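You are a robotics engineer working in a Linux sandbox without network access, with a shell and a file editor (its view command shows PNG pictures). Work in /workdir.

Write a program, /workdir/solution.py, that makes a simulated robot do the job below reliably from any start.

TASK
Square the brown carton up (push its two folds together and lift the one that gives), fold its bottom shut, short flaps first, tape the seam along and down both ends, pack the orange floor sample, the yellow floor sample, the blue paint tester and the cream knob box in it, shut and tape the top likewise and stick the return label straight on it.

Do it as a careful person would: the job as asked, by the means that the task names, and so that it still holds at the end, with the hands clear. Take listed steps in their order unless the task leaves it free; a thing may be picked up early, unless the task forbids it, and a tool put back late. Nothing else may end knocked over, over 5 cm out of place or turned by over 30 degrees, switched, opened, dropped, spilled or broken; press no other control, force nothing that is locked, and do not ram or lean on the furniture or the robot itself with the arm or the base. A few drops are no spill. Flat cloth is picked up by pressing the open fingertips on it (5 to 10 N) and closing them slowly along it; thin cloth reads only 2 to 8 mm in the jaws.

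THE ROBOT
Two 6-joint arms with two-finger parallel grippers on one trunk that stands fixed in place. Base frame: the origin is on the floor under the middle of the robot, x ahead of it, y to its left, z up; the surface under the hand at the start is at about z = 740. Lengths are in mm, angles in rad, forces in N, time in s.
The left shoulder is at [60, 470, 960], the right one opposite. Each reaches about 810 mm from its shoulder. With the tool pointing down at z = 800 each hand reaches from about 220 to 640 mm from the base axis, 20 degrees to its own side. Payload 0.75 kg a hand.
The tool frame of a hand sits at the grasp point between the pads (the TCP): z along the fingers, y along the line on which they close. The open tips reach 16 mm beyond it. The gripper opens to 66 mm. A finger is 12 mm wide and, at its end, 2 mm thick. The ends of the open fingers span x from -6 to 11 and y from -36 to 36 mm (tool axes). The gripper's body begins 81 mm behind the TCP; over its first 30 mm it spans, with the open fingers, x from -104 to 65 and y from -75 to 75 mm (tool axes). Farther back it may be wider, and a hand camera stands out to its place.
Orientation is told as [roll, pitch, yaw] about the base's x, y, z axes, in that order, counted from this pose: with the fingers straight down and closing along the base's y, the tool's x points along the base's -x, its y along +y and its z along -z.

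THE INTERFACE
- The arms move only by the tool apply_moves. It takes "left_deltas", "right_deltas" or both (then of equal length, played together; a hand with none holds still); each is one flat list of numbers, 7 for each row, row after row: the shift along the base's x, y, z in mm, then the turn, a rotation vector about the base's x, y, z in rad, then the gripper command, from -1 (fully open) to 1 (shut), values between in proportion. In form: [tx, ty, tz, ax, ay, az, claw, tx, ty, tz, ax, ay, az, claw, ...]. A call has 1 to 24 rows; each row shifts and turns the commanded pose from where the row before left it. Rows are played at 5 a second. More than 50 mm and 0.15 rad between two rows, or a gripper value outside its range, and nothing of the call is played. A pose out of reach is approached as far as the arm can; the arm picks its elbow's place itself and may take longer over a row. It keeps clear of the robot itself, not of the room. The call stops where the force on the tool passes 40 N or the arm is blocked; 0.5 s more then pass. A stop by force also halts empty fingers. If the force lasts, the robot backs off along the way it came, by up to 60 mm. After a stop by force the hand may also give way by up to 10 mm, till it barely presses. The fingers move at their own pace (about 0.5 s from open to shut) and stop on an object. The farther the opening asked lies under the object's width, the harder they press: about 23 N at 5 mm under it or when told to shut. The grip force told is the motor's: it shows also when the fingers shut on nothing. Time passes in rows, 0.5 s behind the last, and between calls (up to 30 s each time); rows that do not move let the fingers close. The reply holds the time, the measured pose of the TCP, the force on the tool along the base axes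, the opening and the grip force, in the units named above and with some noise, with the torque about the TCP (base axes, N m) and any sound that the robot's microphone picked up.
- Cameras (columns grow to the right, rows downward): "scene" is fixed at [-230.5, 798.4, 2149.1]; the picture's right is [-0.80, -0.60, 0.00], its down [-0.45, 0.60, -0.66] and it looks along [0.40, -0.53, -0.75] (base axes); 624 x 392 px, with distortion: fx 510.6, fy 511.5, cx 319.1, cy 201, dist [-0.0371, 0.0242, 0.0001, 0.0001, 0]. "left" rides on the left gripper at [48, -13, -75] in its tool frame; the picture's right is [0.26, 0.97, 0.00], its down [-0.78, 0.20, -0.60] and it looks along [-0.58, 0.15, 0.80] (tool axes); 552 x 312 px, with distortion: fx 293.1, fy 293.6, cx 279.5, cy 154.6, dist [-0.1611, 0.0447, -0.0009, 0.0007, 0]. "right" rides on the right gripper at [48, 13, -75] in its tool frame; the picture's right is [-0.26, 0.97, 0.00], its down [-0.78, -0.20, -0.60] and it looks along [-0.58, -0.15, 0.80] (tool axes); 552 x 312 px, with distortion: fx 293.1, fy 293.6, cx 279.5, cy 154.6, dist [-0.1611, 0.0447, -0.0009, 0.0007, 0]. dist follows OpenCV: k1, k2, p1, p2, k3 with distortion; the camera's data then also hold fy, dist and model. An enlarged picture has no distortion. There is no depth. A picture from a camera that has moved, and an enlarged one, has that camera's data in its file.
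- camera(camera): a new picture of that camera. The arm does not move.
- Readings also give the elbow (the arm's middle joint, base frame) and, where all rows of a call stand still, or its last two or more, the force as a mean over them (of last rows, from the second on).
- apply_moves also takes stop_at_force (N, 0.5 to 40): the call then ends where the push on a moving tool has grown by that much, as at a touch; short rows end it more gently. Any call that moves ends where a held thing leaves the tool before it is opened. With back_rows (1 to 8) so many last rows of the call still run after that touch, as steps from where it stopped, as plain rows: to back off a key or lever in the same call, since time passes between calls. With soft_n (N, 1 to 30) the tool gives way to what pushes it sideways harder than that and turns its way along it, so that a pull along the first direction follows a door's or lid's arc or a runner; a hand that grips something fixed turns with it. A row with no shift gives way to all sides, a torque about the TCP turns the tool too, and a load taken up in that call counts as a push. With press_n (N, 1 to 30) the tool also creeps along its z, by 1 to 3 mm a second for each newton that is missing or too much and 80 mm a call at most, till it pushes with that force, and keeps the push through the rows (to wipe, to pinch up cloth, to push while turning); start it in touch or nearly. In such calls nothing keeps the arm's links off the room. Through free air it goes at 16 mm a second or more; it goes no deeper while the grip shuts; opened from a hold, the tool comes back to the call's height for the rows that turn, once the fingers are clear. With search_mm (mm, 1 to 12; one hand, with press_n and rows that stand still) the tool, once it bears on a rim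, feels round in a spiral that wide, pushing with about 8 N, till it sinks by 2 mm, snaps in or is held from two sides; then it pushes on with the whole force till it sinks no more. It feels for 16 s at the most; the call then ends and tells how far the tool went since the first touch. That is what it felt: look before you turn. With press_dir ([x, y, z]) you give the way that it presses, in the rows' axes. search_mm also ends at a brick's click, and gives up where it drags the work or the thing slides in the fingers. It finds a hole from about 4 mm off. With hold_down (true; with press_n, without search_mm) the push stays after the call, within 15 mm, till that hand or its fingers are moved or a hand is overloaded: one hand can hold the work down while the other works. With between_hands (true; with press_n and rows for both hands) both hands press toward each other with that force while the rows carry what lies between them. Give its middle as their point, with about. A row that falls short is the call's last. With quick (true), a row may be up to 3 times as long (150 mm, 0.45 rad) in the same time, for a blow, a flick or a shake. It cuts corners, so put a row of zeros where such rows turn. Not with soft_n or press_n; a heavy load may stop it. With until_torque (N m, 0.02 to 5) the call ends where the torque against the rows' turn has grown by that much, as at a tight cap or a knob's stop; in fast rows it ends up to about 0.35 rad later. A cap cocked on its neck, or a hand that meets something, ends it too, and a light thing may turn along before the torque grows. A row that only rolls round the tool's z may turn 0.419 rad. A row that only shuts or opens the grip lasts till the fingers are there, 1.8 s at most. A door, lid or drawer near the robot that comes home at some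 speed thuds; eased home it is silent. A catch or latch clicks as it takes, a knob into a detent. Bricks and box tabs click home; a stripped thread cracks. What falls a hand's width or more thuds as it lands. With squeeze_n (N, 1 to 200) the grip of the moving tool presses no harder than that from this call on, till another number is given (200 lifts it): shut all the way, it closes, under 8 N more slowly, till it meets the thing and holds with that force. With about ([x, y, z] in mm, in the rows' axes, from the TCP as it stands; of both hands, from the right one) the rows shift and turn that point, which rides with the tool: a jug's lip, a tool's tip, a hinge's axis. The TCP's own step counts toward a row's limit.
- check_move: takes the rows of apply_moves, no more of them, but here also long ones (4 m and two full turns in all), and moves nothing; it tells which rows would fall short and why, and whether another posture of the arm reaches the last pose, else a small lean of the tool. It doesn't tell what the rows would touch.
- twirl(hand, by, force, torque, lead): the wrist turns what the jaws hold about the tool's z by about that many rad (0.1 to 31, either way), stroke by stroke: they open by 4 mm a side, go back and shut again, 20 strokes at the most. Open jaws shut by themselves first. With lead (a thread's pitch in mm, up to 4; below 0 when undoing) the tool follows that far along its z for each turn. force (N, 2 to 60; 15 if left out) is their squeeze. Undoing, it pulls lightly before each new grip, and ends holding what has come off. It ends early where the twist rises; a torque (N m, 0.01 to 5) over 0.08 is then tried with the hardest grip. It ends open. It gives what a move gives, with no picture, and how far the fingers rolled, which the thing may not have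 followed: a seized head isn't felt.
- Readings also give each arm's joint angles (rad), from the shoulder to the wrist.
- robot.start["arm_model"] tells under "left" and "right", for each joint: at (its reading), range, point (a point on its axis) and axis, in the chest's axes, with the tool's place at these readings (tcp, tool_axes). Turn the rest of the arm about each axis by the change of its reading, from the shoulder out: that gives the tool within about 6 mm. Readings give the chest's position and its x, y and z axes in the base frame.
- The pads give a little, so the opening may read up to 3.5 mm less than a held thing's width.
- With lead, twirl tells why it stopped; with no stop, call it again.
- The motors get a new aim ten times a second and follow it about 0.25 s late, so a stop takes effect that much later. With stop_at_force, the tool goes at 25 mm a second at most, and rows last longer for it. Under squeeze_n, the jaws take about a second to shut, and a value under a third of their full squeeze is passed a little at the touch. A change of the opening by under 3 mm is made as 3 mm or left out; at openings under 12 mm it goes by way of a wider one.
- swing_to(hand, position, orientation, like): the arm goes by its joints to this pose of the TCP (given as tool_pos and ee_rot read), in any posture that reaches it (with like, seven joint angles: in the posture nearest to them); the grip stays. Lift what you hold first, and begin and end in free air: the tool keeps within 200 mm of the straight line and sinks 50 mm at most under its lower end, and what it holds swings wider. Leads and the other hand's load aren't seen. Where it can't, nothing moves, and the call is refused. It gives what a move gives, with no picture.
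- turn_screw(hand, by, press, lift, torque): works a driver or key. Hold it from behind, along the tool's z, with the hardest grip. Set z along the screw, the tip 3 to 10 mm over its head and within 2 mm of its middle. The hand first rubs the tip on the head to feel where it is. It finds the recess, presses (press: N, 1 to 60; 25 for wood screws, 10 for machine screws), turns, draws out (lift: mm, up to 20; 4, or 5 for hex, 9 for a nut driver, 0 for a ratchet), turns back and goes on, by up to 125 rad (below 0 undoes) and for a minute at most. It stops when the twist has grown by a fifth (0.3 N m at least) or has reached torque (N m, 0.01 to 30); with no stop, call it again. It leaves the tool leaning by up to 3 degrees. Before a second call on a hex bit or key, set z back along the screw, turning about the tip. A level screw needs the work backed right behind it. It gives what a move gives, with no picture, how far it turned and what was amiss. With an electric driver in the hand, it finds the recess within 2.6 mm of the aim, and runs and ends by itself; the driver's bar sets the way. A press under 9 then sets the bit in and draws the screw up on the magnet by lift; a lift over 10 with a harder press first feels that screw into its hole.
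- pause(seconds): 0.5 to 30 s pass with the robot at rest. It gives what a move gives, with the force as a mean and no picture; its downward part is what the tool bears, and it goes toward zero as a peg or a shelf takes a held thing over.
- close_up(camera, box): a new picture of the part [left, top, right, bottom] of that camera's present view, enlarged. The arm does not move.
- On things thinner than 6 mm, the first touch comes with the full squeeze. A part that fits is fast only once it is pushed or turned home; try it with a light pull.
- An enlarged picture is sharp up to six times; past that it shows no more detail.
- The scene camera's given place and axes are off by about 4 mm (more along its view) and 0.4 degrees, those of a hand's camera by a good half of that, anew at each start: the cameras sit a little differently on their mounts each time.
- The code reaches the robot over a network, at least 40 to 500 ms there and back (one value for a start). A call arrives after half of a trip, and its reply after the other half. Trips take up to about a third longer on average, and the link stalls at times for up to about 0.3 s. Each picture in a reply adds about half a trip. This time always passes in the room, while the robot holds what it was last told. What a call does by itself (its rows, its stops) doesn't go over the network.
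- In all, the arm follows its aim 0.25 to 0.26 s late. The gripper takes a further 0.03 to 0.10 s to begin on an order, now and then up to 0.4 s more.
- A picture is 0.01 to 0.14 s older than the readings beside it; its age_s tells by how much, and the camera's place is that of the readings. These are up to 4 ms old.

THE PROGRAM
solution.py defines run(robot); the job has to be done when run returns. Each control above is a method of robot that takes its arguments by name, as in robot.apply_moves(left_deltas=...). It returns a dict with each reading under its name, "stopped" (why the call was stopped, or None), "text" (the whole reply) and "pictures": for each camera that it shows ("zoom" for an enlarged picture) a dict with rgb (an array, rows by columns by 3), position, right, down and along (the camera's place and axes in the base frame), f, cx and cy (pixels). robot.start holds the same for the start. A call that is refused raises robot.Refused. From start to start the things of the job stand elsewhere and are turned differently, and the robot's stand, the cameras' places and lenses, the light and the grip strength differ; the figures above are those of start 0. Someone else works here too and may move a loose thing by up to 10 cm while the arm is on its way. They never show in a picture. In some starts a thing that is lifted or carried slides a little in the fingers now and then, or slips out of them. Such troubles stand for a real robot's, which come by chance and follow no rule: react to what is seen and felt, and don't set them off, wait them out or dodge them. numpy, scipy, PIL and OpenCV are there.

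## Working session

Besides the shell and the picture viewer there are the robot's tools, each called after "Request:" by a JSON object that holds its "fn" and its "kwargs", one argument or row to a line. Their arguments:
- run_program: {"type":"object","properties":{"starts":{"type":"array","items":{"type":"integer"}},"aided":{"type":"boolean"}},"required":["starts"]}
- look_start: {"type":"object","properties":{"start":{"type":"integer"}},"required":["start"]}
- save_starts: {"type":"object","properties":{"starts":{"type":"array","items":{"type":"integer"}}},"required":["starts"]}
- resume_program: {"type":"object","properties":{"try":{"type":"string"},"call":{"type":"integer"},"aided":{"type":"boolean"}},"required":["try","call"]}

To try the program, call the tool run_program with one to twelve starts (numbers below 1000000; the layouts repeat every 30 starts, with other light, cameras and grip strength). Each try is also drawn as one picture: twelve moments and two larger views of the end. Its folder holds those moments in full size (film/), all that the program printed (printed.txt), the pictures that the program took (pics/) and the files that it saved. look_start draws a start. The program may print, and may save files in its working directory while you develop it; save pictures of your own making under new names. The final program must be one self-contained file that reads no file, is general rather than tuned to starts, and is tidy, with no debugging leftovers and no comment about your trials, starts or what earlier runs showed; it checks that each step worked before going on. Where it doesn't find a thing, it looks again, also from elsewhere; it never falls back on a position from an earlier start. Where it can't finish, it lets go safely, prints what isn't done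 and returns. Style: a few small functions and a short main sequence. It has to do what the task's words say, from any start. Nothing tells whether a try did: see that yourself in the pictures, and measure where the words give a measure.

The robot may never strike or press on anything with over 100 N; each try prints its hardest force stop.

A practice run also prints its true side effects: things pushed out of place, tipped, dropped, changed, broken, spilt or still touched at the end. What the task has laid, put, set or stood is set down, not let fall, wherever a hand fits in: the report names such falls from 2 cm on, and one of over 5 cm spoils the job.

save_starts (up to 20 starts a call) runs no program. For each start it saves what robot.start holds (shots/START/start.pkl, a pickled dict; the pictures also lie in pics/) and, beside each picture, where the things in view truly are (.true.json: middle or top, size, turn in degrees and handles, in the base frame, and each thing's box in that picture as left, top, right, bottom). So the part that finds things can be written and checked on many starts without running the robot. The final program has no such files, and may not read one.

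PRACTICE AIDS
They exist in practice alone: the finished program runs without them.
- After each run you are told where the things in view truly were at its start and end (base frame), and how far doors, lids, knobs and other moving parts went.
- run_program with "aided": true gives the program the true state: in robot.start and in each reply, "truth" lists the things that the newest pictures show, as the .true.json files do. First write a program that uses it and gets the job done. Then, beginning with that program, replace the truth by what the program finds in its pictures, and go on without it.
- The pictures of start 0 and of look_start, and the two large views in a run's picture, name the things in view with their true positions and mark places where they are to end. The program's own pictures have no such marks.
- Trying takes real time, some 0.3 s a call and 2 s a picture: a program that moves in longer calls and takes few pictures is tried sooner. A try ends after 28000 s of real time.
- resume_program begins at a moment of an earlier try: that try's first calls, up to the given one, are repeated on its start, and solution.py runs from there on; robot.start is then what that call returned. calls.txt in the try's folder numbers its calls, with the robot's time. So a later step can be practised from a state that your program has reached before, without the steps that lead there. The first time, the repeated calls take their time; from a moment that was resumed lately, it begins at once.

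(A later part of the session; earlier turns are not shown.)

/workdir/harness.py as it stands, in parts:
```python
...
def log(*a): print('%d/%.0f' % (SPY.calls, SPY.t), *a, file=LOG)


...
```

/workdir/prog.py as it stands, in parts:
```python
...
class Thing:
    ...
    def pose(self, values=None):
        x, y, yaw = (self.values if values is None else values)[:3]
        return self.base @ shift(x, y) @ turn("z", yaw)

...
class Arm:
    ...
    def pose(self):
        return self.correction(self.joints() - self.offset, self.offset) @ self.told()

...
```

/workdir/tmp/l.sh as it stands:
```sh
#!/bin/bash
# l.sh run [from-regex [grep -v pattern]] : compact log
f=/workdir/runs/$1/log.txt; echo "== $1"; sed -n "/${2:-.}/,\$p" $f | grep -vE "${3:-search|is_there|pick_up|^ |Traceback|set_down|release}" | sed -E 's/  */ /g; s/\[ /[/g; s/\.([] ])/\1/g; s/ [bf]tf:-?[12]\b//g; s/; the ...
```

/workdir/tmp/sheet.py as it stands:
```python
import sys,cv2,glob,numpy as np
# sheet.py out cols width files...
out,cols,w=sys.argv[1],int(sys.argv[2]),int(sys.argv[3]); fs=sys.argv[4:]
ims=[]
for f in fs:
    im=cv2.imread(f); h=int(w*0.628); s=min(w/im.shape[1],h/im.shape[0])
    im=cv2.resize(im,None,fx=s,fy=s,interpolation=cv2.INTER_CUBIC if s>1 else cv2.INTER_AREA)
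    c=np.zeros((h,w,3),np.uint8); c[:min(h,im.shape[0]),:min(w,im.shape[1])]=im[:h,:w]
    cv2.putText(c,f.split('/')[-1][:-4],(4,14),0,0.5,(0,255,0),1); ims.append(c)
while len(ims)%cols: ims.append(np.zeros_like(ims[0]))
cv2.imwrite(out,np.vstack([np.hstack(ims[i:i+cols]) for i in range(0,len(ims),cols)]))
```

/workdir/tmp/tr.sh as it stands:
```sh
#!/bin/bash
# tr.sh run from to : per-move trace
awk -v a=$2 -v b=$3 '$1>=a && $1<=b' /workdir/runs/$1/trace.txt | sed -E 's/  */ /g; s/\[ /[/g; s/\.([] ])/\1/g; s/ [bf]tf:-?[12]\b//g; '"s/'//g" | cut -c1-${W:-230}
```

Request:
{"fn": "run_program", "kwargs": {
  "starts": [0,1,3,4,5,6,7,11],
  "aided": true
}}

```text
start 0: the program ran to its end; ended at 1344 s after 556 calls; force stops 0; side effects: none; picture: runs/095_start0/film.png
truly, at the start (base frame, mm): brown carton middle [374.0, -108.0, 742.0], turned -79.0 degrees; orange floor sample middle [319.0, 172.0, 750.0], turned -78.0 degrees; brown carton inside top [330.0, -116.0, 823.0], turned -79.0 degrees; yellow floor sample middle [456.0, 93.0, 750.0], turned 50.0 degrees; blue paint tester middle [627.0, -150.0, 760.0], turned -89.0 degrees; cream knob box middle [635.0, 178.0, 759.0], turned 91.0 degrees; return label middle [678.0, -328.0, 815.0], turned -93.0 degrees; brown carton back wall middle [404.0, -265.0, 751.0], turned to 178.0 degrees (shut 90.0, open 0.0); brown carton back bottom flap middle [315.0, -282.0, 751.0], turned to 0.0 degrees (shut 90.0, open 0.0); brown carton front bottom flap middle [284.0, -125.0, 742.0], turned to 0.0 degrees (shut 90.0, open 0.0); brown carton back top flap middle [494.0, -247.0, 751.0], turned to 0.0 degrees (shut 90.0, open 0.0); brown carton left wall middle [368.0, -78.0, 748.0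], turned to 2.0 degrees (shut 90.0, open 0.0); brown carton left bottom flap middle [282.0, -95.0, 748.0], turned to 0.0 degrees (shut 90.0, open 0.0); brown carton front top flap middle [464.0, -90.0, 742.0], turned to 0.0 degrees (shut 90.0, open 0.0); brown carton left top flap middle [454.0, -61.0, 748.0], turned to 0.0 degrees (shut 90.0, open 0.0); red tape gun middle [541.0, -489.0, 769.0], turned -7.0 degrees
truly, at the end (base frame, mm): brown carton middle [329.0, -144.0, 871.0], turned -45.0 degrees; orange floor sample middle [375.0, 370.0, 750.0], turned 0.0 degrees; brown carton inside top [387.0, -86.0, 916.0], turned -45.0 degrees; yellow floor sample middle [510.0, 369.0, 750.0], turned 0.0 degrees; blue paint tester middle [453.0, 279.0, 760.0], turned 1.0 degrees; cream knob box middle [616.0, 268.0, 759.0], turned 102.0 degrees; return label middle [678.0, -328.0, 815.0], turned -93.0 degrees; brown carton front bottom flap middle [358.0, -115.0, 922.0], turned to 90.4 degrees (shut 90.0, open 0.0); brown carton right bottom flap middle [436.0, -135.0, 915.0], turned to 94.2 degrees (shut 90.0, open 0.0); brown carton right wall middle [465.0, -163.0, 871.0], turned to 91.1 degrees (shut 90.0, open 0.0); brown carton front top flap middle [330.0, -143.0, 780.0], turned to 0.8 degrees (shut 90.0, open 0.0); brown carton back bottom flap middle [414.0, -54.0, 922.0], turned to 90.6 degrees (shut 90.0, open 0.0); brown carton left bottom flap middle [336.0, -33.0, 912.0], turned to 98.2 degrees (shut 90.0, open 0.0); brown carton right top flap middle [465.0, -163.0, 784.0], turned to 0.2 degrees (shut 90.0, open 0.0); red tape gun middle [549.0, -498.0, 769.0], turned -19.0 degrees
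truly, parts that move: brown carton back wall turns from 90 (shut) to 0 (open) degrees: 178 at the start, 45 to 178 on the way, 88.9 at the end; brown carton back bottom flap turns from 90 (shut) to 0 (open) degrees: 0 at the start, -86.3 to 90.7 on the way, 90.6 at the end; brown carton front bottom flap turns from 90 (shut) to 0 (open) degrees: 0 at the start, -0.1 to 90.5 on the way, 90.4 at the end; brown carton back top flap turns from 90 (shut) to 0 (open) degrees: 0 at the start, -1 to 3.9 on the way, 0.9 at the end; brown carton left wall turns from 90 (shut) to 0 (open) degrees: 2 at the start, 2 to 135 on the way, 91.1 at the end; brown carton left bottom flap turns from 90 (shut) to 0 (open) degrees: 0 at the start, -12.1 to 167 on the way, 98.2 at the end; brown carton front top flap turns from 90 (shut) to 0 (open) degrees: 0 at the start, -1 to 2.9 on the way, 0.8 at the end; brown carton left top flap turns from 90 (shut) to 0 (open) degrees: 0 at the start, 0 to 0 on the way, -0 at the end
STOP in shut and tape the bottom shut and tape: a move was stopped (out of reach)

start 1: the program ran to its end; ended at 821 s after 391 calls; force stops 0; side effects: sample paint was dropped, not set down; blue paint tester was let fall 7 cm into its place; picture: runs/095_start1/film.png
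truly, at the start (base frame, mm): brown carton middle [428.0, -30.0, 742.0], turned -90.0 degrees; orange floor sample middle [305.0, 145.0, 750.0], turned 135.0 degrees; brown carton inside top [383.0, -30.0, 823.0], turned -90.0 degrees; yellow floor sample middle [416.0, 175.0, 750.0], turned -92.0 degrees; blue paint tester middle [616.0, -33.0, 760.0], turned -165.0 degrees; cream knob box middle [618.0, 197.0, 759.0], turned 0.0 degrees; return label middle [648.0, -300.0, 815.0], turned -90.0 degrees; brown carton left bottom flap middle [341.0, 0.0, 748.0], turned to 0.0 degrees (shut 90.0, open 0.0); brown carton left wall middle [428.0, 0.0, 748.0], turned to 2.0 degrees (shut 90.0, open 0.0); brown carton back bottom flap middle [337.0, -190.0, 751.0], turned to 0.0 degrees (shut 90.0, open 0.0); brown carton front bottom flap middle [337.0, -30.0, 742.0], turned to 0.0 degrees (shut 90.0, open 0.0); brown carton back wall middle [428.0, -190.0, 751.0], turned to 178.0 degrees (shut 90.0, open 0.0); brown carton left top flap middle [515.0, 0.0, 748.0], turned to 0.0 degrees (shut 90.0, open 0.0); brown carton back top flap middle [519.0, -190.0, 751.0], turned to 0.0 degrees (shut 90.0, open 0.0); brown carton front top flap middle [519.0, -30.0, 742.0], turned to 0.0 degrees (shut 90.0, open 0.0); red tape gun middle [452.0, -418.0, 769.0], turned 5.0 degrees
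truly, at the end (base frame, mm): brown carton middle [428.0, -30.0, 742.0], turned -90.0 degrees; orange floor sample middle [627.0, 364.0, 750.0], turned 180.0 degrees; yellow floor sample middle [487.0, 365.0, 750.0], turned 179.0 degrees; blue paint tester middle [624.0, -28.0, 760.0], turned -175.0 degrees; cream knob box middle [346.0, 366.0, 759.0], turned 0.0 degrees; return label middle [648.0, -300.0, 815.0], turned -90.0 degrees; red tape gun middle [452.0, -418.0, 769.0], turned 5.0 degrees; brown carton back bottom flap middle [337.0, -190.0, 751.0], turned to 0.0 degrees (shut 90.0, open 0.0); brown carton right wall middle [428.0, -220.0, 745.0], turned to 2.0 degrees (shut 90.0, open 0.0); brown carton back wall middle [428.0, -190.0, 751.0], turned to 178.0 degrees (shut 90.0, open 0.0); brown carton right top flap middle [515.0, -220.0, 745.0], turned to -0.0 degrees (shut 90.0, open 0.0)
truly, parts that move: brown carton left bottom flap turns from 90 (shut) to 0 (open) degrees: 0 at the start, 0 to 0 on the way, 0 at the end; brown carton left wall turns from 90 (shut) to 0 (open) degrees: 2 at the start, 2 to 2 on the way, 2 at the end; brown carton back bottom flap turns from 90 (shut) to 0 (open) degrees: 0 at the start, 0 to 0 on the way, 0 at the end; brown carton front bottom flap turns from 90 (shut) to 0 (open) degrees: 0 at the start, 0 to 0 on the way, 0 at the end; brown carton back wall turns from 90 (shut) to 0 (open) degrees: 178 at the start, 178 to 178 on the way, 178 at the end; brown carton left top flap turns from 90 (shut) to 0 (open) degrees: 0 at the start, 0 to 0 on the way, 0 at the end; brown carton back top flap turns from 90 (shut) to 0 (open) degrees: 0 at the start, 0 to 0 on the way, 0 at the end; brown carton front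 top flap turns from 90 (shut) to 0 (open) degrees: 0 at the start, 0 to 0 on the way, 0 at the end
STOP in lay the goods ready the goods could not be laid ready

start 3: the program ran to its end; ended at 622 s after 261 calls; force stops 0; side effects: none; picture: runs/095_start3/film.png
truly, at the start (base frame, mm): brown carton middle [469.0, -87.0, 742.0], turned -67.0 degrees; orange floor sample middle [403.0, 109.0, 750.0], turned -27.0 degrees; brown carton inside top [428.0, -104.0, 823.0], turned -67.0 degrees; yellow floor sample middle [548.0, 209.0, 750.0], turned -1.0 degrees; blue paint tester middle [675.0, -162.0, 760.0], turned 14.0 degrees; cream knob box middle [613.0, 107.0, 759.0], turned -115.0 degrees; return label middle [725.0, -348.0, 815.0], turned -83.0 degrees; brown carton back bottom flap middle [447.0, -270.0, 751.0], turned to 0.0 degrees (shut 90.0, open 0.0); brown carton front bottom flap middle [385.0, -122.0, 742.0], turned to 0.0 degrees (shut 90.0, open 0.0); brown carton left bottom flap middle [377.0, -93.0, 748.0], turned to 0.0 degrees (shut 90.0, open 0.0); brown carton back wall middle [531.0, -234.0, 751.0], turned to 178.0 degrees (shut 90.0, open 0.0); brown carton left wall middle [457.0, -59.0, 748.0], turned to 2.0 degrees (shut 90.0, open 0.0); brown carton left top flap middle [538.0, -25.0, 748.0], turned to 0.0 degrees (shut 90.0, open 0.0); brown carton back top flap middle [616.0, -198.0, 751.0], turned to 0.0 degrees (shut 90.0, open 0.0); brown carton front top flap middle [553.0, -51.0, 742.0], turned to 0.0 degrees (shut 90.0, open 0.0); red tape gun middle [503.0, -452.0, 769.0], turned 28.0 degrees
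truly, at the end (base frame, mm): brown carton middle [552.0, -214.0, 900.0], turned 168.0 degrees; orange floor sample middle [448.0, 264.0, 750.0], turned -91.0 degrees; brown carton inside top [512.0, -275.0, 958.0], turned 168.0 degrees; blue paint tester middle [489.0, 371.0, 760.0], turned 10.0 degrees; cream knob box middle [569.0, 357.0, 759.0], turned -91.0 degrees; return label middle [725.0, -348.0, 815.0], turned -83.0 degrees; brown carton back bottom flap middle [405.0, -329.0, 980.0], turned to -36.4 degrees (shut 90.0, open 0.0); brown carton right bottom flap middle [368.0, -223.0, 931.0], turned to -0.1 degrees (shut 90.0, open 0.0); brown carton back wall middle [441.0, -333.0, 901.0], turned to 118.5 degrees (shut 90.0, open 0.0); brown carton right wall middle [398.0, -252.0, 854.0], turned to 61.5 degrees (shut 90.0, open 0.0); brown carton left bottom flap middle [566.0, -268.0, 1025.0], turned to -1.3 degrees (shut 90.0, open 0.0); brown carton back top flap middle [472.0, -363.0, 820.0], turned to 0.3 degrees (shut 90.0, open 0.0); brown carton front bottom flap middle [521.0, -185.0, 981.0], turned to 0.3 degrees (shut 90.0, open 0.0); brown carton left wall middle [596.0, -296.0, 947.0], turned to 61.5 degrees (shut 90.0, open 0.0); brown carton right top flap middle [428.0, -280.0, 777.0], turned to 0.2 degrees (shut 90.0, open 0.0); red tape gun middle [503.0, -453.0, 769.0], turned 28.0 degrees
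truly, parts that move: brown carton back bottom flap turns from 90 (shut) to 0 (open) degrees: 0 at the start, -76.1 to 0.4 on the way, -36.4 at the end; brown carton front bottom flap turns from 90 (shut) to 0 (open) degrees: 0 at the start, -0.1 to 0.3 on the way, 0.3 at the end; brown carton left bottom flap turns from 90 (shut) to 0 (open) degrees: 0 at the start, -1.8 to 0.3 on the way, -1.3 at the end; brown carton back wall turns from 90 (shut) to 0 (open) degrees: 178 at the start, 70.7 to 178 on the way, 118.5 at the end; brown carton left wall turns from 90 (shut) to 0 (open) degrees: 2 at the start, 2 to 109.3 on the way, 61.5 at the end; brown carton left top flap turns from 90 (shut) to 0 (open) degrees: 0 at the start, 0 to 0 on the way, 0 at the end; brown carton back top flap turns from 90 (shut) to 0 (open) degrees: 0 at the start, 0 to 0.3 on the way, 0.3 at the end; brown carton front top flap turns from 90 (shut) to 0 (open) degrees: 0 at the start, 0 to 0.3 on the way, 0.3 at the end
STOP in square the carton the carton is not as expected

start 4: the program ran to its end; ended at 1550 s after 725 calls; force stops 0; side effects: none; picture: runs/095_start4/film.png
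truly, at the start (base frame, mm): brown carton middle [430.0, 92.0, 742.0], turned -79.0 degrees; orange floor sample middle [364.0, 264.0, 750.0], turned 164.0 degrees; brown carton inside top [386.0, 84.0, 823.0], turned -79.0 degrees; yellow floor sample middle [512.0, 346.0, 750.0], turned 107.0 degrees; blue paint tester middle [651.0, 128.0, 760.0], turned -68.0 degrees; cream knob box middle [634.0, 258.0, 759.0], turned -137.0 degrees; return label middle [718.0, -260.0, 815.0], turned -86.0 degrees; brown carton back bottom flap middle [370.0, -82.0, 751.0], turned to 0.0 degrees (shut 90.0, open 0.0); brown carton back wall middle [460.0, -65.0, 751.0], turned to 178.0 degrees (shut 90.0, open 0.0); brown carton front bottom flap middle [340.0, 75.0, 742.0], turned to 0.0 degrees (shut 90.0, open 0.0); brown carton left bottom flap middle [339.0, 105.0, 748.0], turned to 0.0 degrees (shut 90.0, open 0.0); brown carton left wall middle [425.0, 121.0, 748.0], turned to 2.0 degrees (shut 90.0, open 0.0); brown carton back top flap middle [549.0, -49.0, 751.0], turned to 0.0 degrees (shut 90.0, open 0.0); brown carton left top flap middle [511.0, 137.0, 748.0], turned to 0.0 degrees (shut 90.0, open 0.0); brown carton front top flap middle [520.0, 109.0, 742.0], turned to 0.0 degrees (shut 90.0, open 0.0); red tape gun middle [431.0, -336.0, 769.0], turned 8.0 degrees
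truly, at the end (base frame, mm): brown carton middle [451.0, -30.0, 792.0], turned -50.0 degrees; return label middle [718.0, -260.0, 815.0], turned -86.0 degrees; red tape gun middle [414.0, -342.0, 769.0], turned 8.0 degrees; brown carton back top flap middle [356.0, -108.0, 843.0], turned to 90.5 degrees (shut 90.0, open 0.0); brown carton right top flap middle [434.0, -137.0, 836.0], turned to 94.9 degrees (shut 90.0, open 0.0); brown carton back wall middle [324.0, -134.0, 792.0], turned to 89.6 degrees (shut 90.0, open 0.0); brown carton right wall middle [459.0, -168.0, 792.0], turned to 90.4 degrees (shut 90.0, open 0.0); brown carton front top flap middle [420.0, -56.0, 843.0], turned to 90.5 degrees (shut 90.0, open 0.0)
truly, parts that move: brown carton back bottom flap turns from 90 (shut) to 0 (open) degrees: 0 at the start, -79.1 to 90.6 on the way, 90 at the end; brown carton back wall turns from 90 (shut) to 0 (open) degrees: 178 at the start, 45 to 178 on the way, 89.6 at the end; brown carton front bottom flap turns from 90 (shut) to 0 (open) degrees: 0 at the start, -0.1 to 90.6 on the way, 90 at the end; brown carton left bottom flap turns from 90 (shut) to 0 (open) degrees: 0 at the start, -13.2 to 167.1 on the way, 89.7 at the end; brown carton left wall turns from 90 (shut) to 0 (open) degrees: 2 at the start, 2 to 135 on the way, 90.4 at the end; brown carton back top flap turns from 90 (shut) to 0 (open) degrees: 0 at the start, -5 to 90.5 on the way, 90.5 at the end; brown carton left top flap turns from 90 (shut) to 0 (open) degrees: 0 at the start, -12.5 to 162.8 on the way, 94.1 at the end; brown carton front top flap turns from 90 (shut) to 0 (open) degrees: 0 at the start, -2.1 to 90.6 on the way, 90.5 at the end
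STOP in shut and tape the top shut and tape: a move was stopped (out of reach)

start 5: the program ran to its end; ended at 1563 s after 749 calls; force stops 1, the hardest at 49 N; side effects: none; picture: runs/095_start5/film.png
truly, at the start (base frame, mm): brown carton middle [421.0, 27.0, 742.0], turned -103.0 degrees; orange floor sample middle [313.0, 295.0, 750.0], turned -44.0 degrees; brown carton inside top [377.0, 37.0, 823.0], turned -103.0 degrees; yellow floor sample middle [489.0, 276.0, 750.0], turned 26.0 degrees; blue paint tester middle [624.0, 254.0, 760.0], turned 79.0 degrees; cream knob box middle [645.0, 72.0, 759.0], turned -26.0 degrees; return label middle [618.0, -178.0, 815.0], turned -104.0 degrees; brown carton back bottom flap middle [296.0, -108.0, 751.0], turned to 0.0 degrees (shut 90.0, open 0.0); brown carton back wall middle [385.0, -129.0, 751.0], turned to 178.0 degrees (shut 90.0, open 0.0); brown carton front bottom flap middle [332.0, 48.0, 742.0], turned to 0.0 degrees (shut 90.0, open 0.0); brown carton left bottom flap middle [342.0, 76.0, 748.0], turned to 0.0 degrees (shut 90.0, open 0.0); brown carton left wall middle [428.0, 56.0, 748.0], turned to 2.0 degrees (shut 90.0, open 0.0); brown carton back top flap middle [474.0, -149.0, 751.0], turned to 0.0 degrees (shut 90.0, open 0.0); brown carton left top flap middle [513.0, 37.0, 748.0], turned to 0.0 degrees (shut 90.0, open 0.0); brown carton front top flap middle [510.0, 6.0, 742.0], turned to 0.0 degrees (shut 90.0, open 0.0)
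truly, at the end (base frame, mm): brown carton middle [480.0, 25.0, 792.0], turned -73.0 degrees; return label middle [365.0, -6.0, 845.0], turned 18.0 degrees; red tape gun middle [464.0, -410.0, 769.0], turned -6.0 degrees; brown carton left wall middle [369.0, 111.0, 792.0], turned to 91.4 degrees (shut 90.0, open 0.0); brown carton left top flap middle [380.0, 71.0, 837.0], turned to 93.4 degrees (shut 90.0, open 0.0); brown carton right top flap middle [423.0, -64.0, 836.0], turned to 94.6 degrees (shut 90.0, open 0.0); brown carton right wall middle [434.0, -103.0, 792.0], turned to 91.4 degrees (shut 90.0, open 0.0)
truly, parts that move: brown carton back bottom flap turns from 90 (shut) to 0 (open) degrees: 0 at the start, -82 to 90.6 on the way, 90 at the end; brown carton back wall turns from 90 (shut) to 0 (open) degrees: 178 at the start, 45 to 178 on the way, 88.6 at the end; brown carton front bottom flap turns from 90 (shut) to 0 (open) degrees: 0 at the start, -0.1 to 90.5 on the way, 90 at the end; brown carton left bottom flap turns from 90 (shut) to 0 (open) degrees: 0 at the start, -15.5 to 167.4 on the way, 89.7 at the end; brown carton left wall turns from 90 (shut) to 0 (open) degrees: 2 at the start, 2 to 135 on the way, 91.4 at the end; brown carton back top flap turns from 90 (shut) to 0 (open) degrees: 0 at the start, -4.4 to 90.4 on the way, 90.4 at the end; brown carton left top flap turns from 90 (shut) to 0 (open) degrees: 0 at the start, -12.5 to 166.1 on the way, 93.4 at the end; brown carton front top flap turns from 90 (shut) to 0 (open) degrees: 0 at the start, -0.5 to 90.5 on the way, 90.4 at the end
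done

start 6: the program ran to its end; ended at 964 s after 460 calls; force stops 0; side effects: none; picture: runs/095_start6/film.png
truly, at the start (base frame, mm): brown carton middle [445.0, -122.0, 742.0], turned -93.0 degrees; orange floor sample middle [324.0, 214.0, 750.0], turned -110.0 degrees; brown carton inside top [401.0, -120.0, 823.0], turned -93.0 degrees; yellow floor sample middle [434.0, 134.0, 750.0], turned -94.0 degrees; blue paint tester middle [529.0, 230.0, 760.0], turned 75.0 degrees; cream knob box middle [634.0, -151.0, 759.0], turned 39.0 degrees; return label middle [695.0, -368.0, 815.0], turned -97.0 degrees; brown carton left bottom flap middle [359.0, -87.0, 748.0], turned to 0.0 degrees (shut 90.0, open 0.0); brown carton left wall middle [447.0, -92.0, 748.0], turned to 2.0 degrees (shut 90.0, open 0.0); brown carton front bottom flap middle [354.0, -117.0, 742.0], turned to 0.0 degrees (shut 90.0, open 0.0); brown carton left top flap middle [534.0, -96.0, 748.0], turned to 0.0 degrees (shut 90.0, open 0.0); brown carton front top flap middle [536.0, -127.0, 742.0], turned to 0.0 degrees (shut 90.0, open 0.0); red tape gun middle [471.0, -503.0, 769.0], turned 19.0 degrees
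truly, at the end (base frame, mm): brown carton middle [461.0, 38.0, 792.0], turned -90.0 degrees; orange floor sample middle [424.0, 38.0, 757.0], turned -91.0 degrees; yellow floor sample middle [437.0, 245.0, 750.0], turned -89.0 degrees; blue paint tester middle [329.0, 368.0, 760.0], turned 73.0 degrees; cream knob box middle [469.0, 326.0, 759.0], turned -16.0 degrees; return label middle [695.0, -368.0, 815.0], turned -97.0 degrees; brown carton left top flap middle [380.0, 153.0, 880.0], turned to -0.9 degrees (shut 90.0, open 0.0); red tape gun middle [466.0, -508.0, 769.0], turned 18.0 degrees; brown carton left wall middle [380.0, 152.0, 792.0], turned to 91.7 degrees (shut 90.0, open 0.0); brown carton right top flap middle [379.0, -72.0, 880.0], turned to -0.9 degrees (shut 90.0, open 0.0); brown carton back top flap middle [297.0, 43.0, 884.0], turned to -0.9 degrees (shut 90.0, open 0.0); brown carton front top flap middle [461.0, 38.0, 884.0], turned to 0.5 degrees (shut 90.0, open 0.0); brown carton left bottom flap middle [378.0, 112.0, 746.0], turned to 90.0 degrees (shut 90.0, open 0.0); brown carton right wall middle [379.0, -71.0, 792.0], turned to 91.7 degrees (shut 90.0, open 0.0)
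truly, parts that move: brown carton left bottom flap turns from 90 (shut) to 0 (open) degrees: 0 at the start, -14.5 to 166.9 on the way, 90 at the end; brown carton left wall turns from 90 (shut) to 0 (open) degrees: 2 at the start, 2 to 135 on the way, 91.7 at the end; brown carton front bottom flap turns from 90 (shut) to 0 (open) degrees: 0 at the start, -0.1 to 90.4 on the way, 90.3 at the end; brown carton left top flap turns from 90 (shut) to 0 (open) degrees: 0 at the start, -12.7 to 0 on the way, -0.9 at the end; brown carton front top flap turns from 90 (shut) to 0 (open) degrees: 0 at the start, -0.8 to 1.5 on the way, 0.5 at the end; brown carton right bottom flap turns from 90 (shut) to 0 (open) degrees: -0 at the start, -8.4 to 167.2 on the way, 90 at the end; brown carton back bottom flap turns from 90 (shut) to 0 (open) degrees: 0 at the start, -80 to 90.5 on the way, 90.2 at the end; brown carton right wall turns from 90 (shut) to 0 (open) degrees: 2 at the start, 2 to 135 on the way, 91.7 at the end
STOP in pack it stow: the yellow sample cannot be reached

start 7: the program ran to its end; ended at 1702 s after 769 calls; force stops 0; side effects: none; picture: runs/095_start7/film.png
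truly, at the start (base frame, mm): brown carton middle [422.0, 41.0, 742.0], turned -103.0 degrees; orange floor sample middle [401.0, 266.0, 750.0], turned 153.0 degrees; brown carton inside top [378.0, 51.0, 823.0], turned -103.0 degrees; yellow floor sample middle [620.0, 181.0, 750.0], turned 36.0 degrees; cream knob box middle [611.0, -181.0, 759.0], turned -8.0 degrees; return label middle [697.0, -331.0, 815.0], turned -89.0 degrees; brown carton left bottom flap middle [343.0, 90.0, 748.0], turned to 0.0 degrees (shut 90.0, open 0.0); brown carton left wall middle [428.0, 70.0, 748.0], turned to 2.0 degrees (shut 90.0, open 0.0); brown carton front bottom flap middle [333.0, 62.0, 742.0], turned to 0.0 degrees (shut 90.0, open 0.0); brown carton left top flap middle [514.0, 50.0, 748.0], turned to 0.0 degrees (shut 90.0, open 0.0); brown carton front top flap middle [510.0, 20.0, 742.0], turned to 0.0 degrees (shut 90.0, open 0.0); red tape gun middle [436.0, -469.0, 769.0], turned 1.0 degrees; brown carton back bottom flap middle [296.0, -94.0, 751.0], turned to 0.0 degrees (shut 90.0, open 0.0); brown carton back wall middle [385.0, -115.0, 751.0], turned to 178.0 degrees (shut 90.0, open 0.0); brown carton back top flap middle [474.0, -136.0, 751.0], turned to 0.0 degrees (shut 90.0, open 0.0)
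truly, at the end (base frame, mm): brown carton middle [469.0, -28.0, 792.0], turned -42.0 degrees; return label middle [697.0, -331.0, 815.0], turned -89.0 degrees; brown carton back top flap middle [383.0, -117.0, 843.0], turned to 90.4 degrees (shut 90.0, open 0.0); brown carton back wall middle [356.0, -147.0, 792.0], turned to 88.1 degrees (shut 90.0, open 0.0); brown carton right top flap middle [467.0, -134.0, 836.0], turned to 94.5 degrees (shut 90.0, open 0.0); red tape gun middle [535.0, -351.0, 769.0], turned 62.0 degrees; brown carton right wall middle [496.0, -162.0, 792.0], turned to 91.9 degrees (shut 90.0, open 0.0); brown carton left top flap middle [358.0, -42.0, 837.0], turned to 93.2 degrees (shut 90.0, open 0.0); brown carton front top flap middle [442.0, -59.0, 843.0], turned to 90.5 degrees (shut 90.0, open 0.0)
truly, parts that move: brown carton left bottom flap turns from 90 (shut) to 0 (open) degrees: 0 at the start, -13.9 to 167.3 on the way, 89.7 at the end; brown carton left wall turns from 90 (shut) to 0 (open) degrees: 2 at the start, 2 to 135 on the way, 91.9 at the end; brown carton front bottom flap turns from 90 (shut) to 0 (open) degrees: 0 at the start, -0.1 to 90.4 on the way, 90 at the end; brown carton left top flap turns from 90 (shut) to 0 (open) degrees: 0 at the start, -13.2 to 166.1 on the way, 93.2 at the end; brown carton front top flap turns from 90 (shut) to 0 (open) degrees: 0 at the start, -0.6 to 90.5 on the way, 90.5 at the end; brown carton back bottom flap turns from 90 (shut) to 0 (open) degrees: 0 at the start, -80.4 to 90.5 on the way, 90 at the end; brown carton back wall turns from 90 (shut) to 0 (open) degrees: 178 at the start, 45 to 178 on the way, 88.1 at the end; brown carton back top flap turns from 90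 (shut) to 0 (open) degrees: 0 at the start, -4.5 to 90.4 on the way, 90.4 at the end
STOP in shut and tape the top shut and tape: a move was stopped (out of reach)

start 11: the program ran to its end; ended at 1729 s after 785 calls; force stops 0; side effects: none; picture: runs/095_start11/film.png
truly, at the start (base frame, mm): brown carton middle [417.0, -47.0, 742.0], turned -94.0 degrees; orange floor sample middle [530.0, 137.0, 750.0], turned -98.0 degrees; brown carton inside top [373.0, -44.0, 823.0], turned -94.0 degrees; yellow floor sample middle [417.0, 195.0, 750.0], turned 90.0 degrees; blue paint tester middle [596.0, -84.0, 760.0], turned -59.0 degrees; cream knob box middle [602.0, -221.0, 759.0], turned -149.0 degrees; return label middle [665.0, -362.0, 815.0], turned -100.0 degrees; brown carton left bottom flap middle [332.0, -11.0, 748.0], turned to 0.0 degrees (shut 90.0, open 0.0); brown carton left wall middle [420.0, -17.0, 748.0], turned to 2.0 degrees (shut 90.0, open 0.0); brown carton front bottom flap middle [326.0, -40.0, 742.0], turned to 0.0 degrees (shut 90.0, open 0.0); brown carton left top flap middle [507.0, -23.0, 748.0], turned to 0.0 degrees (shut 90.0, open 0.0); brown carton front top flap middle [509.0, -53.0, 742.0], turned to 0.0 degrees (shut 90.0, open 0.0); red tape gun middle [436.0, -507.0, 769.0], turned 6.0 degrees; brown carton back bottom flap middle [315.0, -200.0, 751.0], turned to 0.0 degrees (shut 90.0, open 0.0); brown carton back wall middle [406.0, -206.0, 751.0], turned to 178.0 degrees (shut 90.0, open 0.0); brown carton right bottom flap middle [317.0, -230.0, 745.0], turned to -0.0 degrees (shut 90.0, open 0.0)
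truly, at the end (base frame, mm): brown carton middle [441.0, -19.0, 792.0], turned -51.0 degrees; return label middle [665.0, -362.0, 815.0], turned -100.0 degrees; red tape gun middle [450.0, -278.0, 793.0], turned 106.0 degrees; brown carton right top flap middle [422.0, -123.0, 838.0], turned to 91.5 degrees (shut 90.0, open 0.0); brown carton back top flap middle [342.0, -92.0, 843.0], turned to 90.4 degrees (shut 90.0, open 0.0); brown carton back wall middle [311.0, -118.0, 792.0], turned to 88.0 degrees (shut 90.0, open 0.0); brown carton right wall middle [447.0, -155.0, 792.0], turned to 92.0 degrees (shut 90.0, open 0.0); brown carton front top flap middle [410.0, -45.0, 843.0], turned to 90.3 degrees (shut 90.0, open 0.0)
truly, parts that move: brown carton left bottom flap turns from 90 (shut) to 0 (open) degrees: 0 at the start, -13.1 to 167.4 on the way, 89.7 at the end; brown carton left wall turns from 90 (shut) to 0 (open) degrees: 2 at the start, 2 to 135 on the way, 92 at the end; brown carton front bottom flap turns from 90 (shut) to 0 (open) degrees: 0 at the start, -0.4 to 90.5 on the way, 90 at the end; brown carton left top flap turns from 90 (shut) to 0 (open) degrees: 0 at the start, -12.3 to 165.8 on the way, 93.6 at the end; brown carton front top flap turns from 90 (shut) to 0 (open) degrees: 0 at the start, 0 to 90.4 on the way, 90.3 at the end; brown carton back bottom flap turns from 90 (shut) to 0 (open) degrees: 0 at the start, -81.6 to 90.5 on the way, 90 at the end; brown carton back wall turns from 90 (shut) to 0 (open) degrees: 178 at the start, 45 to 178 on the way, 88 at the end; brown carton right bottom flap turns from 90 (shut) to 0 (open) degrees: -0 at the start, -7.9 to 167 on the way, 89.7 at the end
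STOP in shut and tape the top shut and tape: the tape gun was not found
```

```bash
cd /workdir; cat > tmp/bad.sh <<'EOF'
#!/bin/bash
# bad.sh runprefix : only the anomalies of each run
for d in /workdir/runs/$1*; do echo "== $(basename $d)"; grep -E "TROUBLE|STOP|!!|let_go|tape_shows .*\.|label_shows|thud|crack|checkpoint 8|Error|  ~ (left|right)" $d/log.txt | sed -E 's/  */ /g; s/\[ /[/g; s/\.([] ])/\1/g; s/; the commanded pose.*\[/ [/; s/\(the readings are from after the stop\)//; s/out of reach, approached as far as the arm can/OOR/; s/\{.name.*//; '"s/'//g; s/, play:[0-9]+//" | cut -c1-${W:-150} | head -${N:-14}; done
EOF
chmod +x tmp/bad.sh; tmp/bad.sh 095
```

```text
== 095_start0
62/193 pick_up TROUBLE the knob box cannot be reached
69/210 let_go
203/484 ~ left hand OOR: row 5 (row 5: the arm would meet the robots body; short by 6.0 mm and 0.017 rad) [lift_wall:1031]
368/909 tape_shows #..#############
415/1007 ~ right hand OOR: row 21 (row 21: the arm cant take that pose from this posture; short by 7.0 mm and 0.035 r [roll:1507]
416/1008 ~ right hand OOR: row 1 (row 1: the arm cant take that pose from this posture; short by 18.0 mm and 0.035 ra [roll:1507]
417/1010 ~ right hand OOR: row 1 (row 1: the arm cant take that pose from this posture; short by 16.0 mm and 0.035 ra [roll:1507]
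420/1016 ~ right hand OOR: row 1 (row 1: the arm cant take that pose from this posture; short by 18.0 mm and 0.035 ra [roll:1507]
421/1017 ~ right hand OOR: row 1 (row 1: the arm cant take that pose from this posture; short by 21.0 mm and 0.052 ra [roll:1507]
426/1030 ~ right hand OOR: row 4 (row 4: joint 4, 6 at its end (1 is at the shoulder); short by 19.0 mm and 0.07 rad) [draw_off:1575]
427/1031 ~ right hand OOR: row 1 (row 1: joint 4, 6 at its end (1 is at the shoulder); short by 37.0 mm and 0.07 rad) [draw_off:1575]
430/1036 ~ right hand OOR: row 7 (row 7: joint 6 at its end (1 is at the shoulder); short by 13.0 mm and 0.105 rad) [travel:714]
431/1038 ~ right hand OOR: row 2 (row 2: joint 6 at its end (1 is at the shoulder); short by 7.0 mm and 0.105 rad) [travel:714]
432/1041 ~ right hand OOR: row 11 (row 11: joint 6 at its end (1 is at the shoulder); short by 14.0 mm and 0.052 rad) [travel:714]
== 095_start1
107/306 search TROUBLE the orange sample was not found
107/306 pick_up TROUBLE the orange sample was not found
114/320 let_go
128/344 !! stopped in row 5 (right hand): the held thing left the tool [travel:714]
128/344 set_down TROUBLE a move was stopped (stopped in row 5 (right hand): the held thing left the tool; the commanded pose is now the measured one)
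136/359 let_go
170/417 pick_up TROUBLE the paint tester was missed
180/440 let_go
212/504 pick_up TROUBLE the paint tester was missed
221/521 let_go
226/532 pick_up TROUBLE the paint tester cannot be reached
233/546 let_go
244/564 pick_up TROUBLE the paint tester was missed
253/581 let_go
== 095_start11
536/1178 == checkpoint 8 after pack it o[53 -2 17]/-1/0 y[4 -3 17]/-1/0 k[-51 5 26]/-5/0 p[16 3 48]/-60/0
605/1327 ~ right hand OOR: row 15 (row 15: joint 4 at its end (1 is at the shoulder); short by 7.0 mm and 0.0 rad) [roll:1507]
606/1328 ~ right hand OOR: row 1 (row 1: joint 4 at its end (1 is at the shoulder); short by 17.0 mm and 0.035 rad) [roll:1507]
607/1329 ~ right hand OOR: row 1 (row 1: joint 4 at its end (1 is at the shoulder); short by 23.0 mm and 0.052 rad) [roll:1507]
608/1330 ~ right hand OOR: row 2 (row 2: joint 4, 6 at its end (1 is at the shoulder); short by 5.0 mm and 0.017 rad) [draw_off:1571]
613/1342 ~ right hand OOR: row 4 (row 4: joint 4, 6 at its end (1 is at the shoulder); short by 12.0 mm and 0.017 rad) [draw_off:1575]
614/1343 ~ right hand OOR: row 1 (row 1: joint 4, 6 at its end (1 is at the shoulder); short by 29.0 mm and 0.035 rad) [draw_off:1575]
630/1382 let_go
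645/1420 tape_shows ######..........
680/1495 ~ right hand OOR: row 15 (row 15: joint 4 at its end (1 is at the shoulder); short by 4.0 mm and 0.0 rad) [roll:1507]
681/1496 ~ right hand OOR: row 1 (row 1: joint 4 at its end (1 is at the shoulder); short by 14.0 mm and 0.035 rad) [roll:1507]
682/1497 ~ right hand OOR: row 1 (row 1: joint 4 at its end (1 is at the shoulder); short by 19.0 mm and 0.052 rad) [roll:1507]
683/1498 ~ right hand OOR: row 1 (row 1: joint 4 at its end (1 is at the shoulder); short by 24.0 mm and 0.07 rad) [roll:1507]
684/1499 ~ right hand OOR: row 1 (row 1: joint 4, 6 at its end (1 is at the shoulder); short by 7.0 mm and 0.0 rad) [draw_off:1571]
== 095_start3
88/242 !! stopped in row 1 (left hand): the held thing left the tool [travel:714]
88/242 set_down TROUBLE a move was stopped (stopped in row 1 (left hand): the held thing left the tool; the commanded pose is now the measured one)
96/259 let_go
233/549 ~ left hand OOR: row 8 (row 8: the arm would meet the robots body; short by 12.0 mm and 0.0 rad) [lift_wall:1040]
234/550 ~ left hand OOR: row 1 (row 1: the arm would meet the robots body; short by 44.0 mm and 0.017 rad) [lift_wall:1040]
234/550 lift_wall TROUBLE a move was stopped (out of reach)
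244/579 let_go
253/597 STOP in square the carton Trouble(the carton is not as expected) 
261/622 let_go
== 095_start4
446/992 == checkpoint 8 after pack it o[54 -10 17]/0/0 y[2 -2 17]/0/0 k[-54 4 26]/-5/0 p[14 7 48]/-68/0
520/1154 ~ right hand OOR: row 14 (row 14: joint 4, 6 at its end (1 is at the shoulder); short by 8.0 mm and 0.0 rad) [roll:1507]
521/1155 ~ right hand OOR: row 1 (row 1: joint 4, 6 at its end (1 is at the shoulder); short by 14.0 mm and 0.035 rad) [roll:1507]
522/1156 ~ right hand OOR: row 1 (row 1: joint 4, 6 at its end (1 is at the shoulder); short by 16.0 mm and 0.035 rad) [roll:1507]
523/1156 ~ right hand OOR: row 1 (row 1: joint 4, 6 at its end (1 is at the shoulder); short by 19.0 mm and 0.052 rad) [roll:1507]
524/1157 ~ right hand OOR: row 1 (row 1: joint 4, 6 at its end (1 is at the shoulder); short by 24.0 mm and 0.052 rad) [roll:1507]
525/1159 ~ right hand OOR: row 4 (row 4: joint 4, 6 at its end (1 is at the shoulder); short by 7.0 mm and 0.017 rad) [draw_off:1571]
526/1160 ~ right hand OOR: row 1 (row 1: joint 4, 6 at its end (1 is at the shoulder); short by 17.0 mm and 0.052 rad) [draw_off:1571]
527/1161 ~ right hand OOR: row 1 (row 1: joint 4, 6 at its end (1 is at the shoulder); short by 18.0 mm and 0.052 rad) [draw_off:1571]
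528/1162 ~ right hand OOR: row 1 (row 1: joint 4, 6 at its end (1 is at the shoulder); short by 19.0 mm and 0.052 rad) [draw_off:1571]
529/1163 ~ right hand OOR: row 1 (row 1: joint 4, 6 at its end (1 is at the shoulder); short by 19.0 mm and 0.052 rad) [draw_off:1571]
533/1171 ~ right hand OOR: row 1 (row 1: joint 4, 6 at its end (1 is at the shoulder); short by 42.0 mm and 0.087 rad) [draw_off:1575]
548/1202 let_go
563/1240 tape_shows #######.........
== 095_start5
66/179 pick_up TROUBLE the orange sample was missed
74/193 let_go
92/220 !! stopped in row 2 (left hand): the force on the tool passed its limit at 49 N  [set_down:1286]
92/220 set_down TROUBLE a move was stopped (stopped in row 2 (left hand): the force on the tool passed its limit at 49 N ; the commanded pose is now t
106/242 let_go
130/284 pick_up TROUBLE the orange sample cannot be reached
137/295 let_go
566/1171 == checkpoint 8 after pack it o[55 2 17]/0/0 y[3 2 17]/-1/0 k[-54 10 28]/-2/90 p[15 3 48]/80/0
743/1546 label_shows True fit 0.98 [-37 1 91] 
== 095_start6
427/918 pick_up TROUBLE the yellow sample cannot be reached
427/918 stow TROUBLE the yellow sample cannot be reached
434/928 let_go
436/931 pick_up TROUBLE the yellow sample cannot be reached
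436/931 stow TROUBLE the yellow sample cannot be reached
443/942 let_go
445/946 pick_up TROUBLE the yellow sample cannot be reached
445/946 stow TROUBLE the yellow sample cannot be reached
452/956 let_go
452/956 STOP in pack it Trouble(stow: the yellow sample cannot be reached) 
460/964 let_go
== 095_start7
102/252 ~ right hand OOR: row 6 (row 6: the arm is stretched; short by 6.0 mm and 0.052 rad) [travel:714]
497/1102 == checkpoint 8 after pack it o[55 1 17]/0/0 y[4 3 17]/-1/0 k[-54 9 26]/-5/0 p[16 4 48]/-53/0
548/1215 !! stopped in row 5 (right hand): the held thing left the tool [take_gun:1455]
557/1239 let_go
572/1276 tape_shows ................
637/1420 ~ right hand OOR: row 3 (row 3: joint 4, 6 at its end (1 is at the shoulder); short by 8.0 mm and 0.052 rad) [roll:1507]
638/1420 ~ right hand OOR: row 1 (row 1: joint 4, 6 at its end (1 is at the shoulder); short by 8.0 mm and 0.035 rad) [roll:1507]
639/1421 ~ right hand OOR: row 1 (row 1: joint 4, 6 at its end (1 is at the shoulder); short by 11.0 mm and 0.052 rad) [roll:1507]
640/1422 ~ right hand OOR: row 1 (row 1: joint 4, 6 at its end (1 is at the shoulder); short by 16.0 mm and 0.052 rad) [roll:1507]
641/1423 ~ right hand OOR: row 1 (row 1: joint 4, 6 at its end (1 is at the shoulder); short by 21.0 mm and 0.07 rad) [roll:1507]
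642/1425 ~ right hand OOR: row 7 (row 7: the arm cant take that pose from this posture; short by 17.0 mm and 0.07 rad [draw_off:1571]
643/1426 ~ right hand OOR: row 1 (row 1: the arm cant take that pose from this posture; short by 12.0 mm and 0.035 ra [draw_off:1571]
647/1436 ~ right hand OOR: row 3 (row 3: joint 4, 6 at its end (1 is at the shoulder); short by 24.0 mm and 0.017 rad) [draw_off:1575]
650/1443 ~ right hand OOR: row 18 (row 18: the arm cant take that pose from this posture; short by 5.0 mm and 0.035 r [travel:714]
```

```bash
cd /workdir && for k in 0 4 5 6 7 11; do echo "s$k: $(grep measure_gun runs/095_start$k/log.txt | awk '{printf "%s:%s/%s(%s) ", $1,$4,$9,$6}' | sed -E 's#[0-9]+/[0-9]+:##g')"; done; W=200 tmp/tr.sh 095_start4 505 521 | cut -d'|' -f1; sed -n '/checkpoint 5 /,/tape_shows/p' runs/095_start0/log.txt | grep -E "roll|tape_shows|~|!!" | sed -E 's/  */ /g; s/\[ /[/g; s/\.([] ])/\1/g' | cut -c1-110 | head -8
```

```text
s0: 58/56(23.3) 56/57(23.4) 20/20(22.9) 59/57(22.9) 57/57(23.5) 16/16(23.3) 59/58(23.2) 57/58(23.2) 20/20(22.9) 
s4: 20/20(28.0) 21/20(28.4) 20/21(27.7) 21/21(27.8) 20/21(28.3) 21/21(28.0) 20/20(27.9) 21/21(27.9) 
s5: 27/48(26.2) 47/48(26.2) 32/32(25.8) 52/49(26.3) 49/49(26.0) 29/30(25.5) 
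s6: 20/20(33.0) 20/20(32.7) 
s7: 19/19(32.5) 20/20(32.7) 20/20(33.0) 22/21(32.8) 20/20(32.9) 22/20(33.0) 
s11: 23/21(23.9) 20/22(24.3) 26/24(23.8) 24/24(24.5) 24/24(23.6) 23/24(23.9) 
508 [hang_gun:1465, travel:714] r err[1 1 -3] w21.8 F[-6 -1 -4] q[14 4 101 44 31 -54] 
512 [start_tape:1519, settle:673] r err[-2 -2 1] w21.8 F[-5 0 -2] q[-1 33 107 108 59 -88] 
513 [start_tape:1519, settle:673] r err[0 1 0] w21.8 F[-6 -0 -1] q[-1 34 106 108 60 -88] 
514 [start_tape:1520, roll:1507] r err[-0 -2 -6] w21.8 F[10 -5 -8] q[1 33 109 110 59 -90] 
515 [start_tape:1521, roll:1507] r err[-3 2 -9] w22.2 F[9 -4 -10] q[1 30 109 108 59 -88] 
516 [start_tape:1522, roll:1507] r err[-4 3 -9] w22.6 F[3 -5 -10] q[1 28 109 106 58 -85] 
517 [run_tape:1531, roll:1507] r err[2 1 -5] w21.8 F[6 1 -8] q[7 15 112 104 45 -88] 
518 [run_tape:1533, roll:1507] r err[1 5 -2] w21.8 F[8 3 -5] q[24 1 118 109 20 -106] 
519 [run_tape:1535, roll:1507] r err[2 -1 -3] w21.8 F[2 -1 6] q[28 0 120 120 16 -120] 
317/769 roll [-125 -25] read [-1 -124 -30] [4 -11 -7] w23.0 rip
318/771 roll [-125 -4] read [-2 -119 -14] [0 -5 -9] w23.8
319/773 roll [-125 14] read [-3 -118 4] [1 -6 -9] w24.1 rip
320/776 roll [-124 29] read [2 -122 30] [6 -6 -5] w22.3
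321/781 roll [-102 29] read [1 -93 30] [7 -2 -3] w22.0
322/783 roll [-102 19] read [-3 -98 24] [4 -4 7] w22.0 snap, rip
323/789 roll [15 19] read [-3 17 25] [-3 -1 3] w22.0 rip, rip, rip
326/798 roll [85 19] read [-0 80 26] [-3 -3 8] w22.0 rip, rip, rip
```

```bash
cd /workdir && W=150 tmp/l.sh 095_start1 "checkpoint 1" "XXX" | head -48
```

```text
== 095_start1
55/179 == checkpoint 1 after find the things 
57/182 is_there knob box fit 0.95 [624 202 0] miss [6 5 0]
59/186 is_there knob box fit 0.95 [623 203 1] miss [5 6 1]
67/197 pick_up knob box l err[-0 1 -8] w44 r err[3 1 7] w66
72/210 release [2 -0 2]
73/212 set_down [350 370 0]
75/215 is_there yellow sample fit 0.96 [421 178 89] miss [5 3 1]
77/221 is_there yellow sample fit 0.95 [421 177 89] miss [5 2 1]
83/231 pick_up yellow sample l err[1 0 -3] w48 r err[3 -0 8] w66
88/243 release [-0 0 -0]
89/245 set_down [490 370 0]
91/249 is_there orange sample fit 0.78 [312 147 -44] miss [7 2 1]
107/306 search TROUBLE the orange sample was not found
107/306 pick_up TROUBLE the orange sample was not found
114/320 let_go
117/327 is_there paint tester fit 0.94 [621 -29 1] miss [5 4 0]
119/329 is_there paint tester fit 0.77 [621 -33 1] miss [5 0 0]
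127/341 pick_up paint tester l err[-1 -0 -0] w66 r err[-1 -1 -12] w52
128/344 !! stopped in row 5 (right hand): the held thing left the tool ['travel:714', 'play:651']
128/344 set_down TROUBLE a move was stopped (stopped in row 5 (right hand): the held thing left the tool)
136/359 let_go
138/364 is_there orange sample fit 0.82 [309 149 -45] miss [4 4 0]
140/367 is_there orange sample fit 0.38 [309 149 -45] miss [-73 -41 -3]
142/370 is_there orange sample fit 0.28 [309 149 -45] miss [-73 -41 -3]
142/370 search orange sample [386 194 -42] miss [4 4 0]
144/373 is_there orange sample fit 0.87 [387 194 -41] miss [5 4 1]
151/384 pick_up orange sample l err[-0 -1 -2] w50 r err[-1 -1 12] w20
157/396 release [1 -1 4]
158/398 set_down [630 370 0]
161/404 is_there paint tester fit 0.45 [621 -29 1] miss [35 8 0]
161/404 search paint tester [579 -41 0] miss [-7 -4 0]
163/407 is_there paint tester fit 0.69 [577 -37 0] miss [-9 -0 0]
170/417 pick_up TROUBLE the paint tester was missed
180/440 let_go
182/445 is_there paint tester fit 0.85 [586 -39 0] miss [-14 -5 0]
184/448 is_there paint tester fit 0.61 [592 -38 0] miss [-8 -4 0]
191/459 pick_up paint tester l err[-1 -1 -1] w64 r err[-1 1 -7] w16
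196/469 release [-0 1 -1]
197/470 set_down [360 0 -40]
201/483 is_there paint tester fit 0.24 [360 0 -40] miss [-240 34 0]
203/487 search paint tester [594 -15 0] miss [-6 19 0]
205/493 is_there paint tester fit 0.65 [593 -13 0] miss [-7 21 0]
212/504 pick_up TROUBLE the paint tester was missed
221/521 let_go
224/528 is_there paint tester fit 0.79 [594 -15 0] miss [-16 25 0]
226/532 search paint tester [603 -25 0] miss [-7 15 0]
226/532 pick_up TROUBLE the paint tester cannot be reached
```

```bash
cd /workdir && ls runs/095_start1/pics | grep -E "^(09[01]|1(17|19|6[13]|8[24]))" | grep png; grep -E "^(09[01]|161|182)" runs/095_start1/calls.txt | head -5; ls runs/095_start1/pics | grep png | sed -n '20,60p' | tr '\n' ' '
```

```text
117_left.png
161 404.6 s camera
182 445.7 s camera
067_left.png 069_left.png 071_right.png 074_right.png 078_left.png 080_left.png 099_left.png 101_left.png 117_left.png 120_left.png 122_left.png 124_left.png 127_left.png 129_left.png 131_left.png 134_left.png 137_left.png 148_right.png 150_right.png 171_left.png 173_left.png 175_left.png 177_left.png 196_right.png 198_right.png 218_right.png 220_right.png 239_left.png 241_left.png 243_left.png 263_left.png 265_left.png 276_right.png 278_right.png 296_right.png 298_right.png 318_right.png 320_right.png 341_left.png 343_left.png 353_right.png 
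```

```bash
cd /workdir/runs/095_start1/pics && python3 /workdir/tmp/sheet.py /workdir/tmp/a.png 3 440 117_left.png 148_right.png 150_right.png 196_right.png 198_right.png 220_right.png; cd /workdir;  W=150 tmp/tr.sh 095_start1 119 130 | cut -d'|' -f1;  W=150 tmp/tr.sh 095_start1 163 172 | cut -d'|' -f1
```

```text
120 [pick_up:1264, settle:673] r err[-4 3 -2] w66.0 F[-7 -7 3] q[38 58 57 9 19 -11] 
121 [pick_up:1264, settle:673] r err[3 -1 1] w66.0 F[-9 -6 2] q[37 58 55 8 21 -10] 
122 [pick_up:1264, settle:673] r err[0 3 -0] w66.0 F[7 4 -2] q[38 58 55 7 20 -9] 
123 [bring_on:1362, pick_up:1265] r err[1 -1 3] w66.0 F[-4 -2 2] q[37 61 56 10 17 -12] 
124 [pick_up:1267, settle:673] r err[-1 -2 -3] w66.0 F[-7 -5 3] q[37 61 56 10 17 -12] 
125 [pick_up:1267, settle:673] r err[-1 0 -1] w66.0 F[-8 -7 2] q[37 61 55 9 18 -12] 
126 [pick_up:1268, grip:680] r err[1 0 -0] w52.4 F[2 2 0] q[37 61 55 8 17 -11] 
127 [bring_on:1362, pick_up:1272] r err[-1 -1 -12] w52.3 F[8 7 -5] q[37 58 55 7 22 -9] 
128 [set_down:1284, travel:714] r err[0 0 0] w24.0 F[0 0 -1] q[37 46 60 6 27 -7] 
129 [clear_bench:1706, let_go:1662] l err[0 -0 0] w65.8 F[2 -1 3] q[-23 -34 120 8 75 -23] 
130 [let_go:1663, grip:680] l err[0 -0 -0] w65.8 F[2 -2 2] q[-23 -34 120 8 75 -23] 
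164 [pick_up:1264, settle:673] r err[1 -3 -2] w66.0 F[-8 -7 2] q[43 54 56 -22 39 37] 
165 [pick_up:1264, settle:673] r err[-0 4 1] w66.0 F[-3 -3 -0] q[44 54 56 -22 39 37] 
166 [pick_up:1264, settle:673] r err[-1 -2 -4] w66.0 F[4 4 -1] q[44 54 56 -22 39 37] 
167 [bring_on:1362, pick_up:1265] r err[-0 -1 3] w66.0 F[-3 -2 2] q[44 57 57 -23 36 39] 
168 [pick_up:1267, settle:673] r err[1 0 2] w66.0 F[-6 -6 2] q[44 57 57 -23 35 39] 
169 [pick_up:1267, settle:673] r err[-1 -0 -1] w66.0 F[-7 -7 2] q[44 57 56 -23 37 38] 
170 [pick_up:1268, grip:680] r err[-1 1 -3] w45.1 F[3 5 -1] q[44 57 57 -23 35 39] 
171 [clear_bench:1706, let_go:1662] l err[0 -0 0] w63.8 F[5 -1 -2] q[-11 46 64 2 57 -12] 
172 [let_go:1663, grip:680] l err[1 -0 1] w63.8 F[6 -1 -3] q[-11 46 64 2 57 -12] 
```

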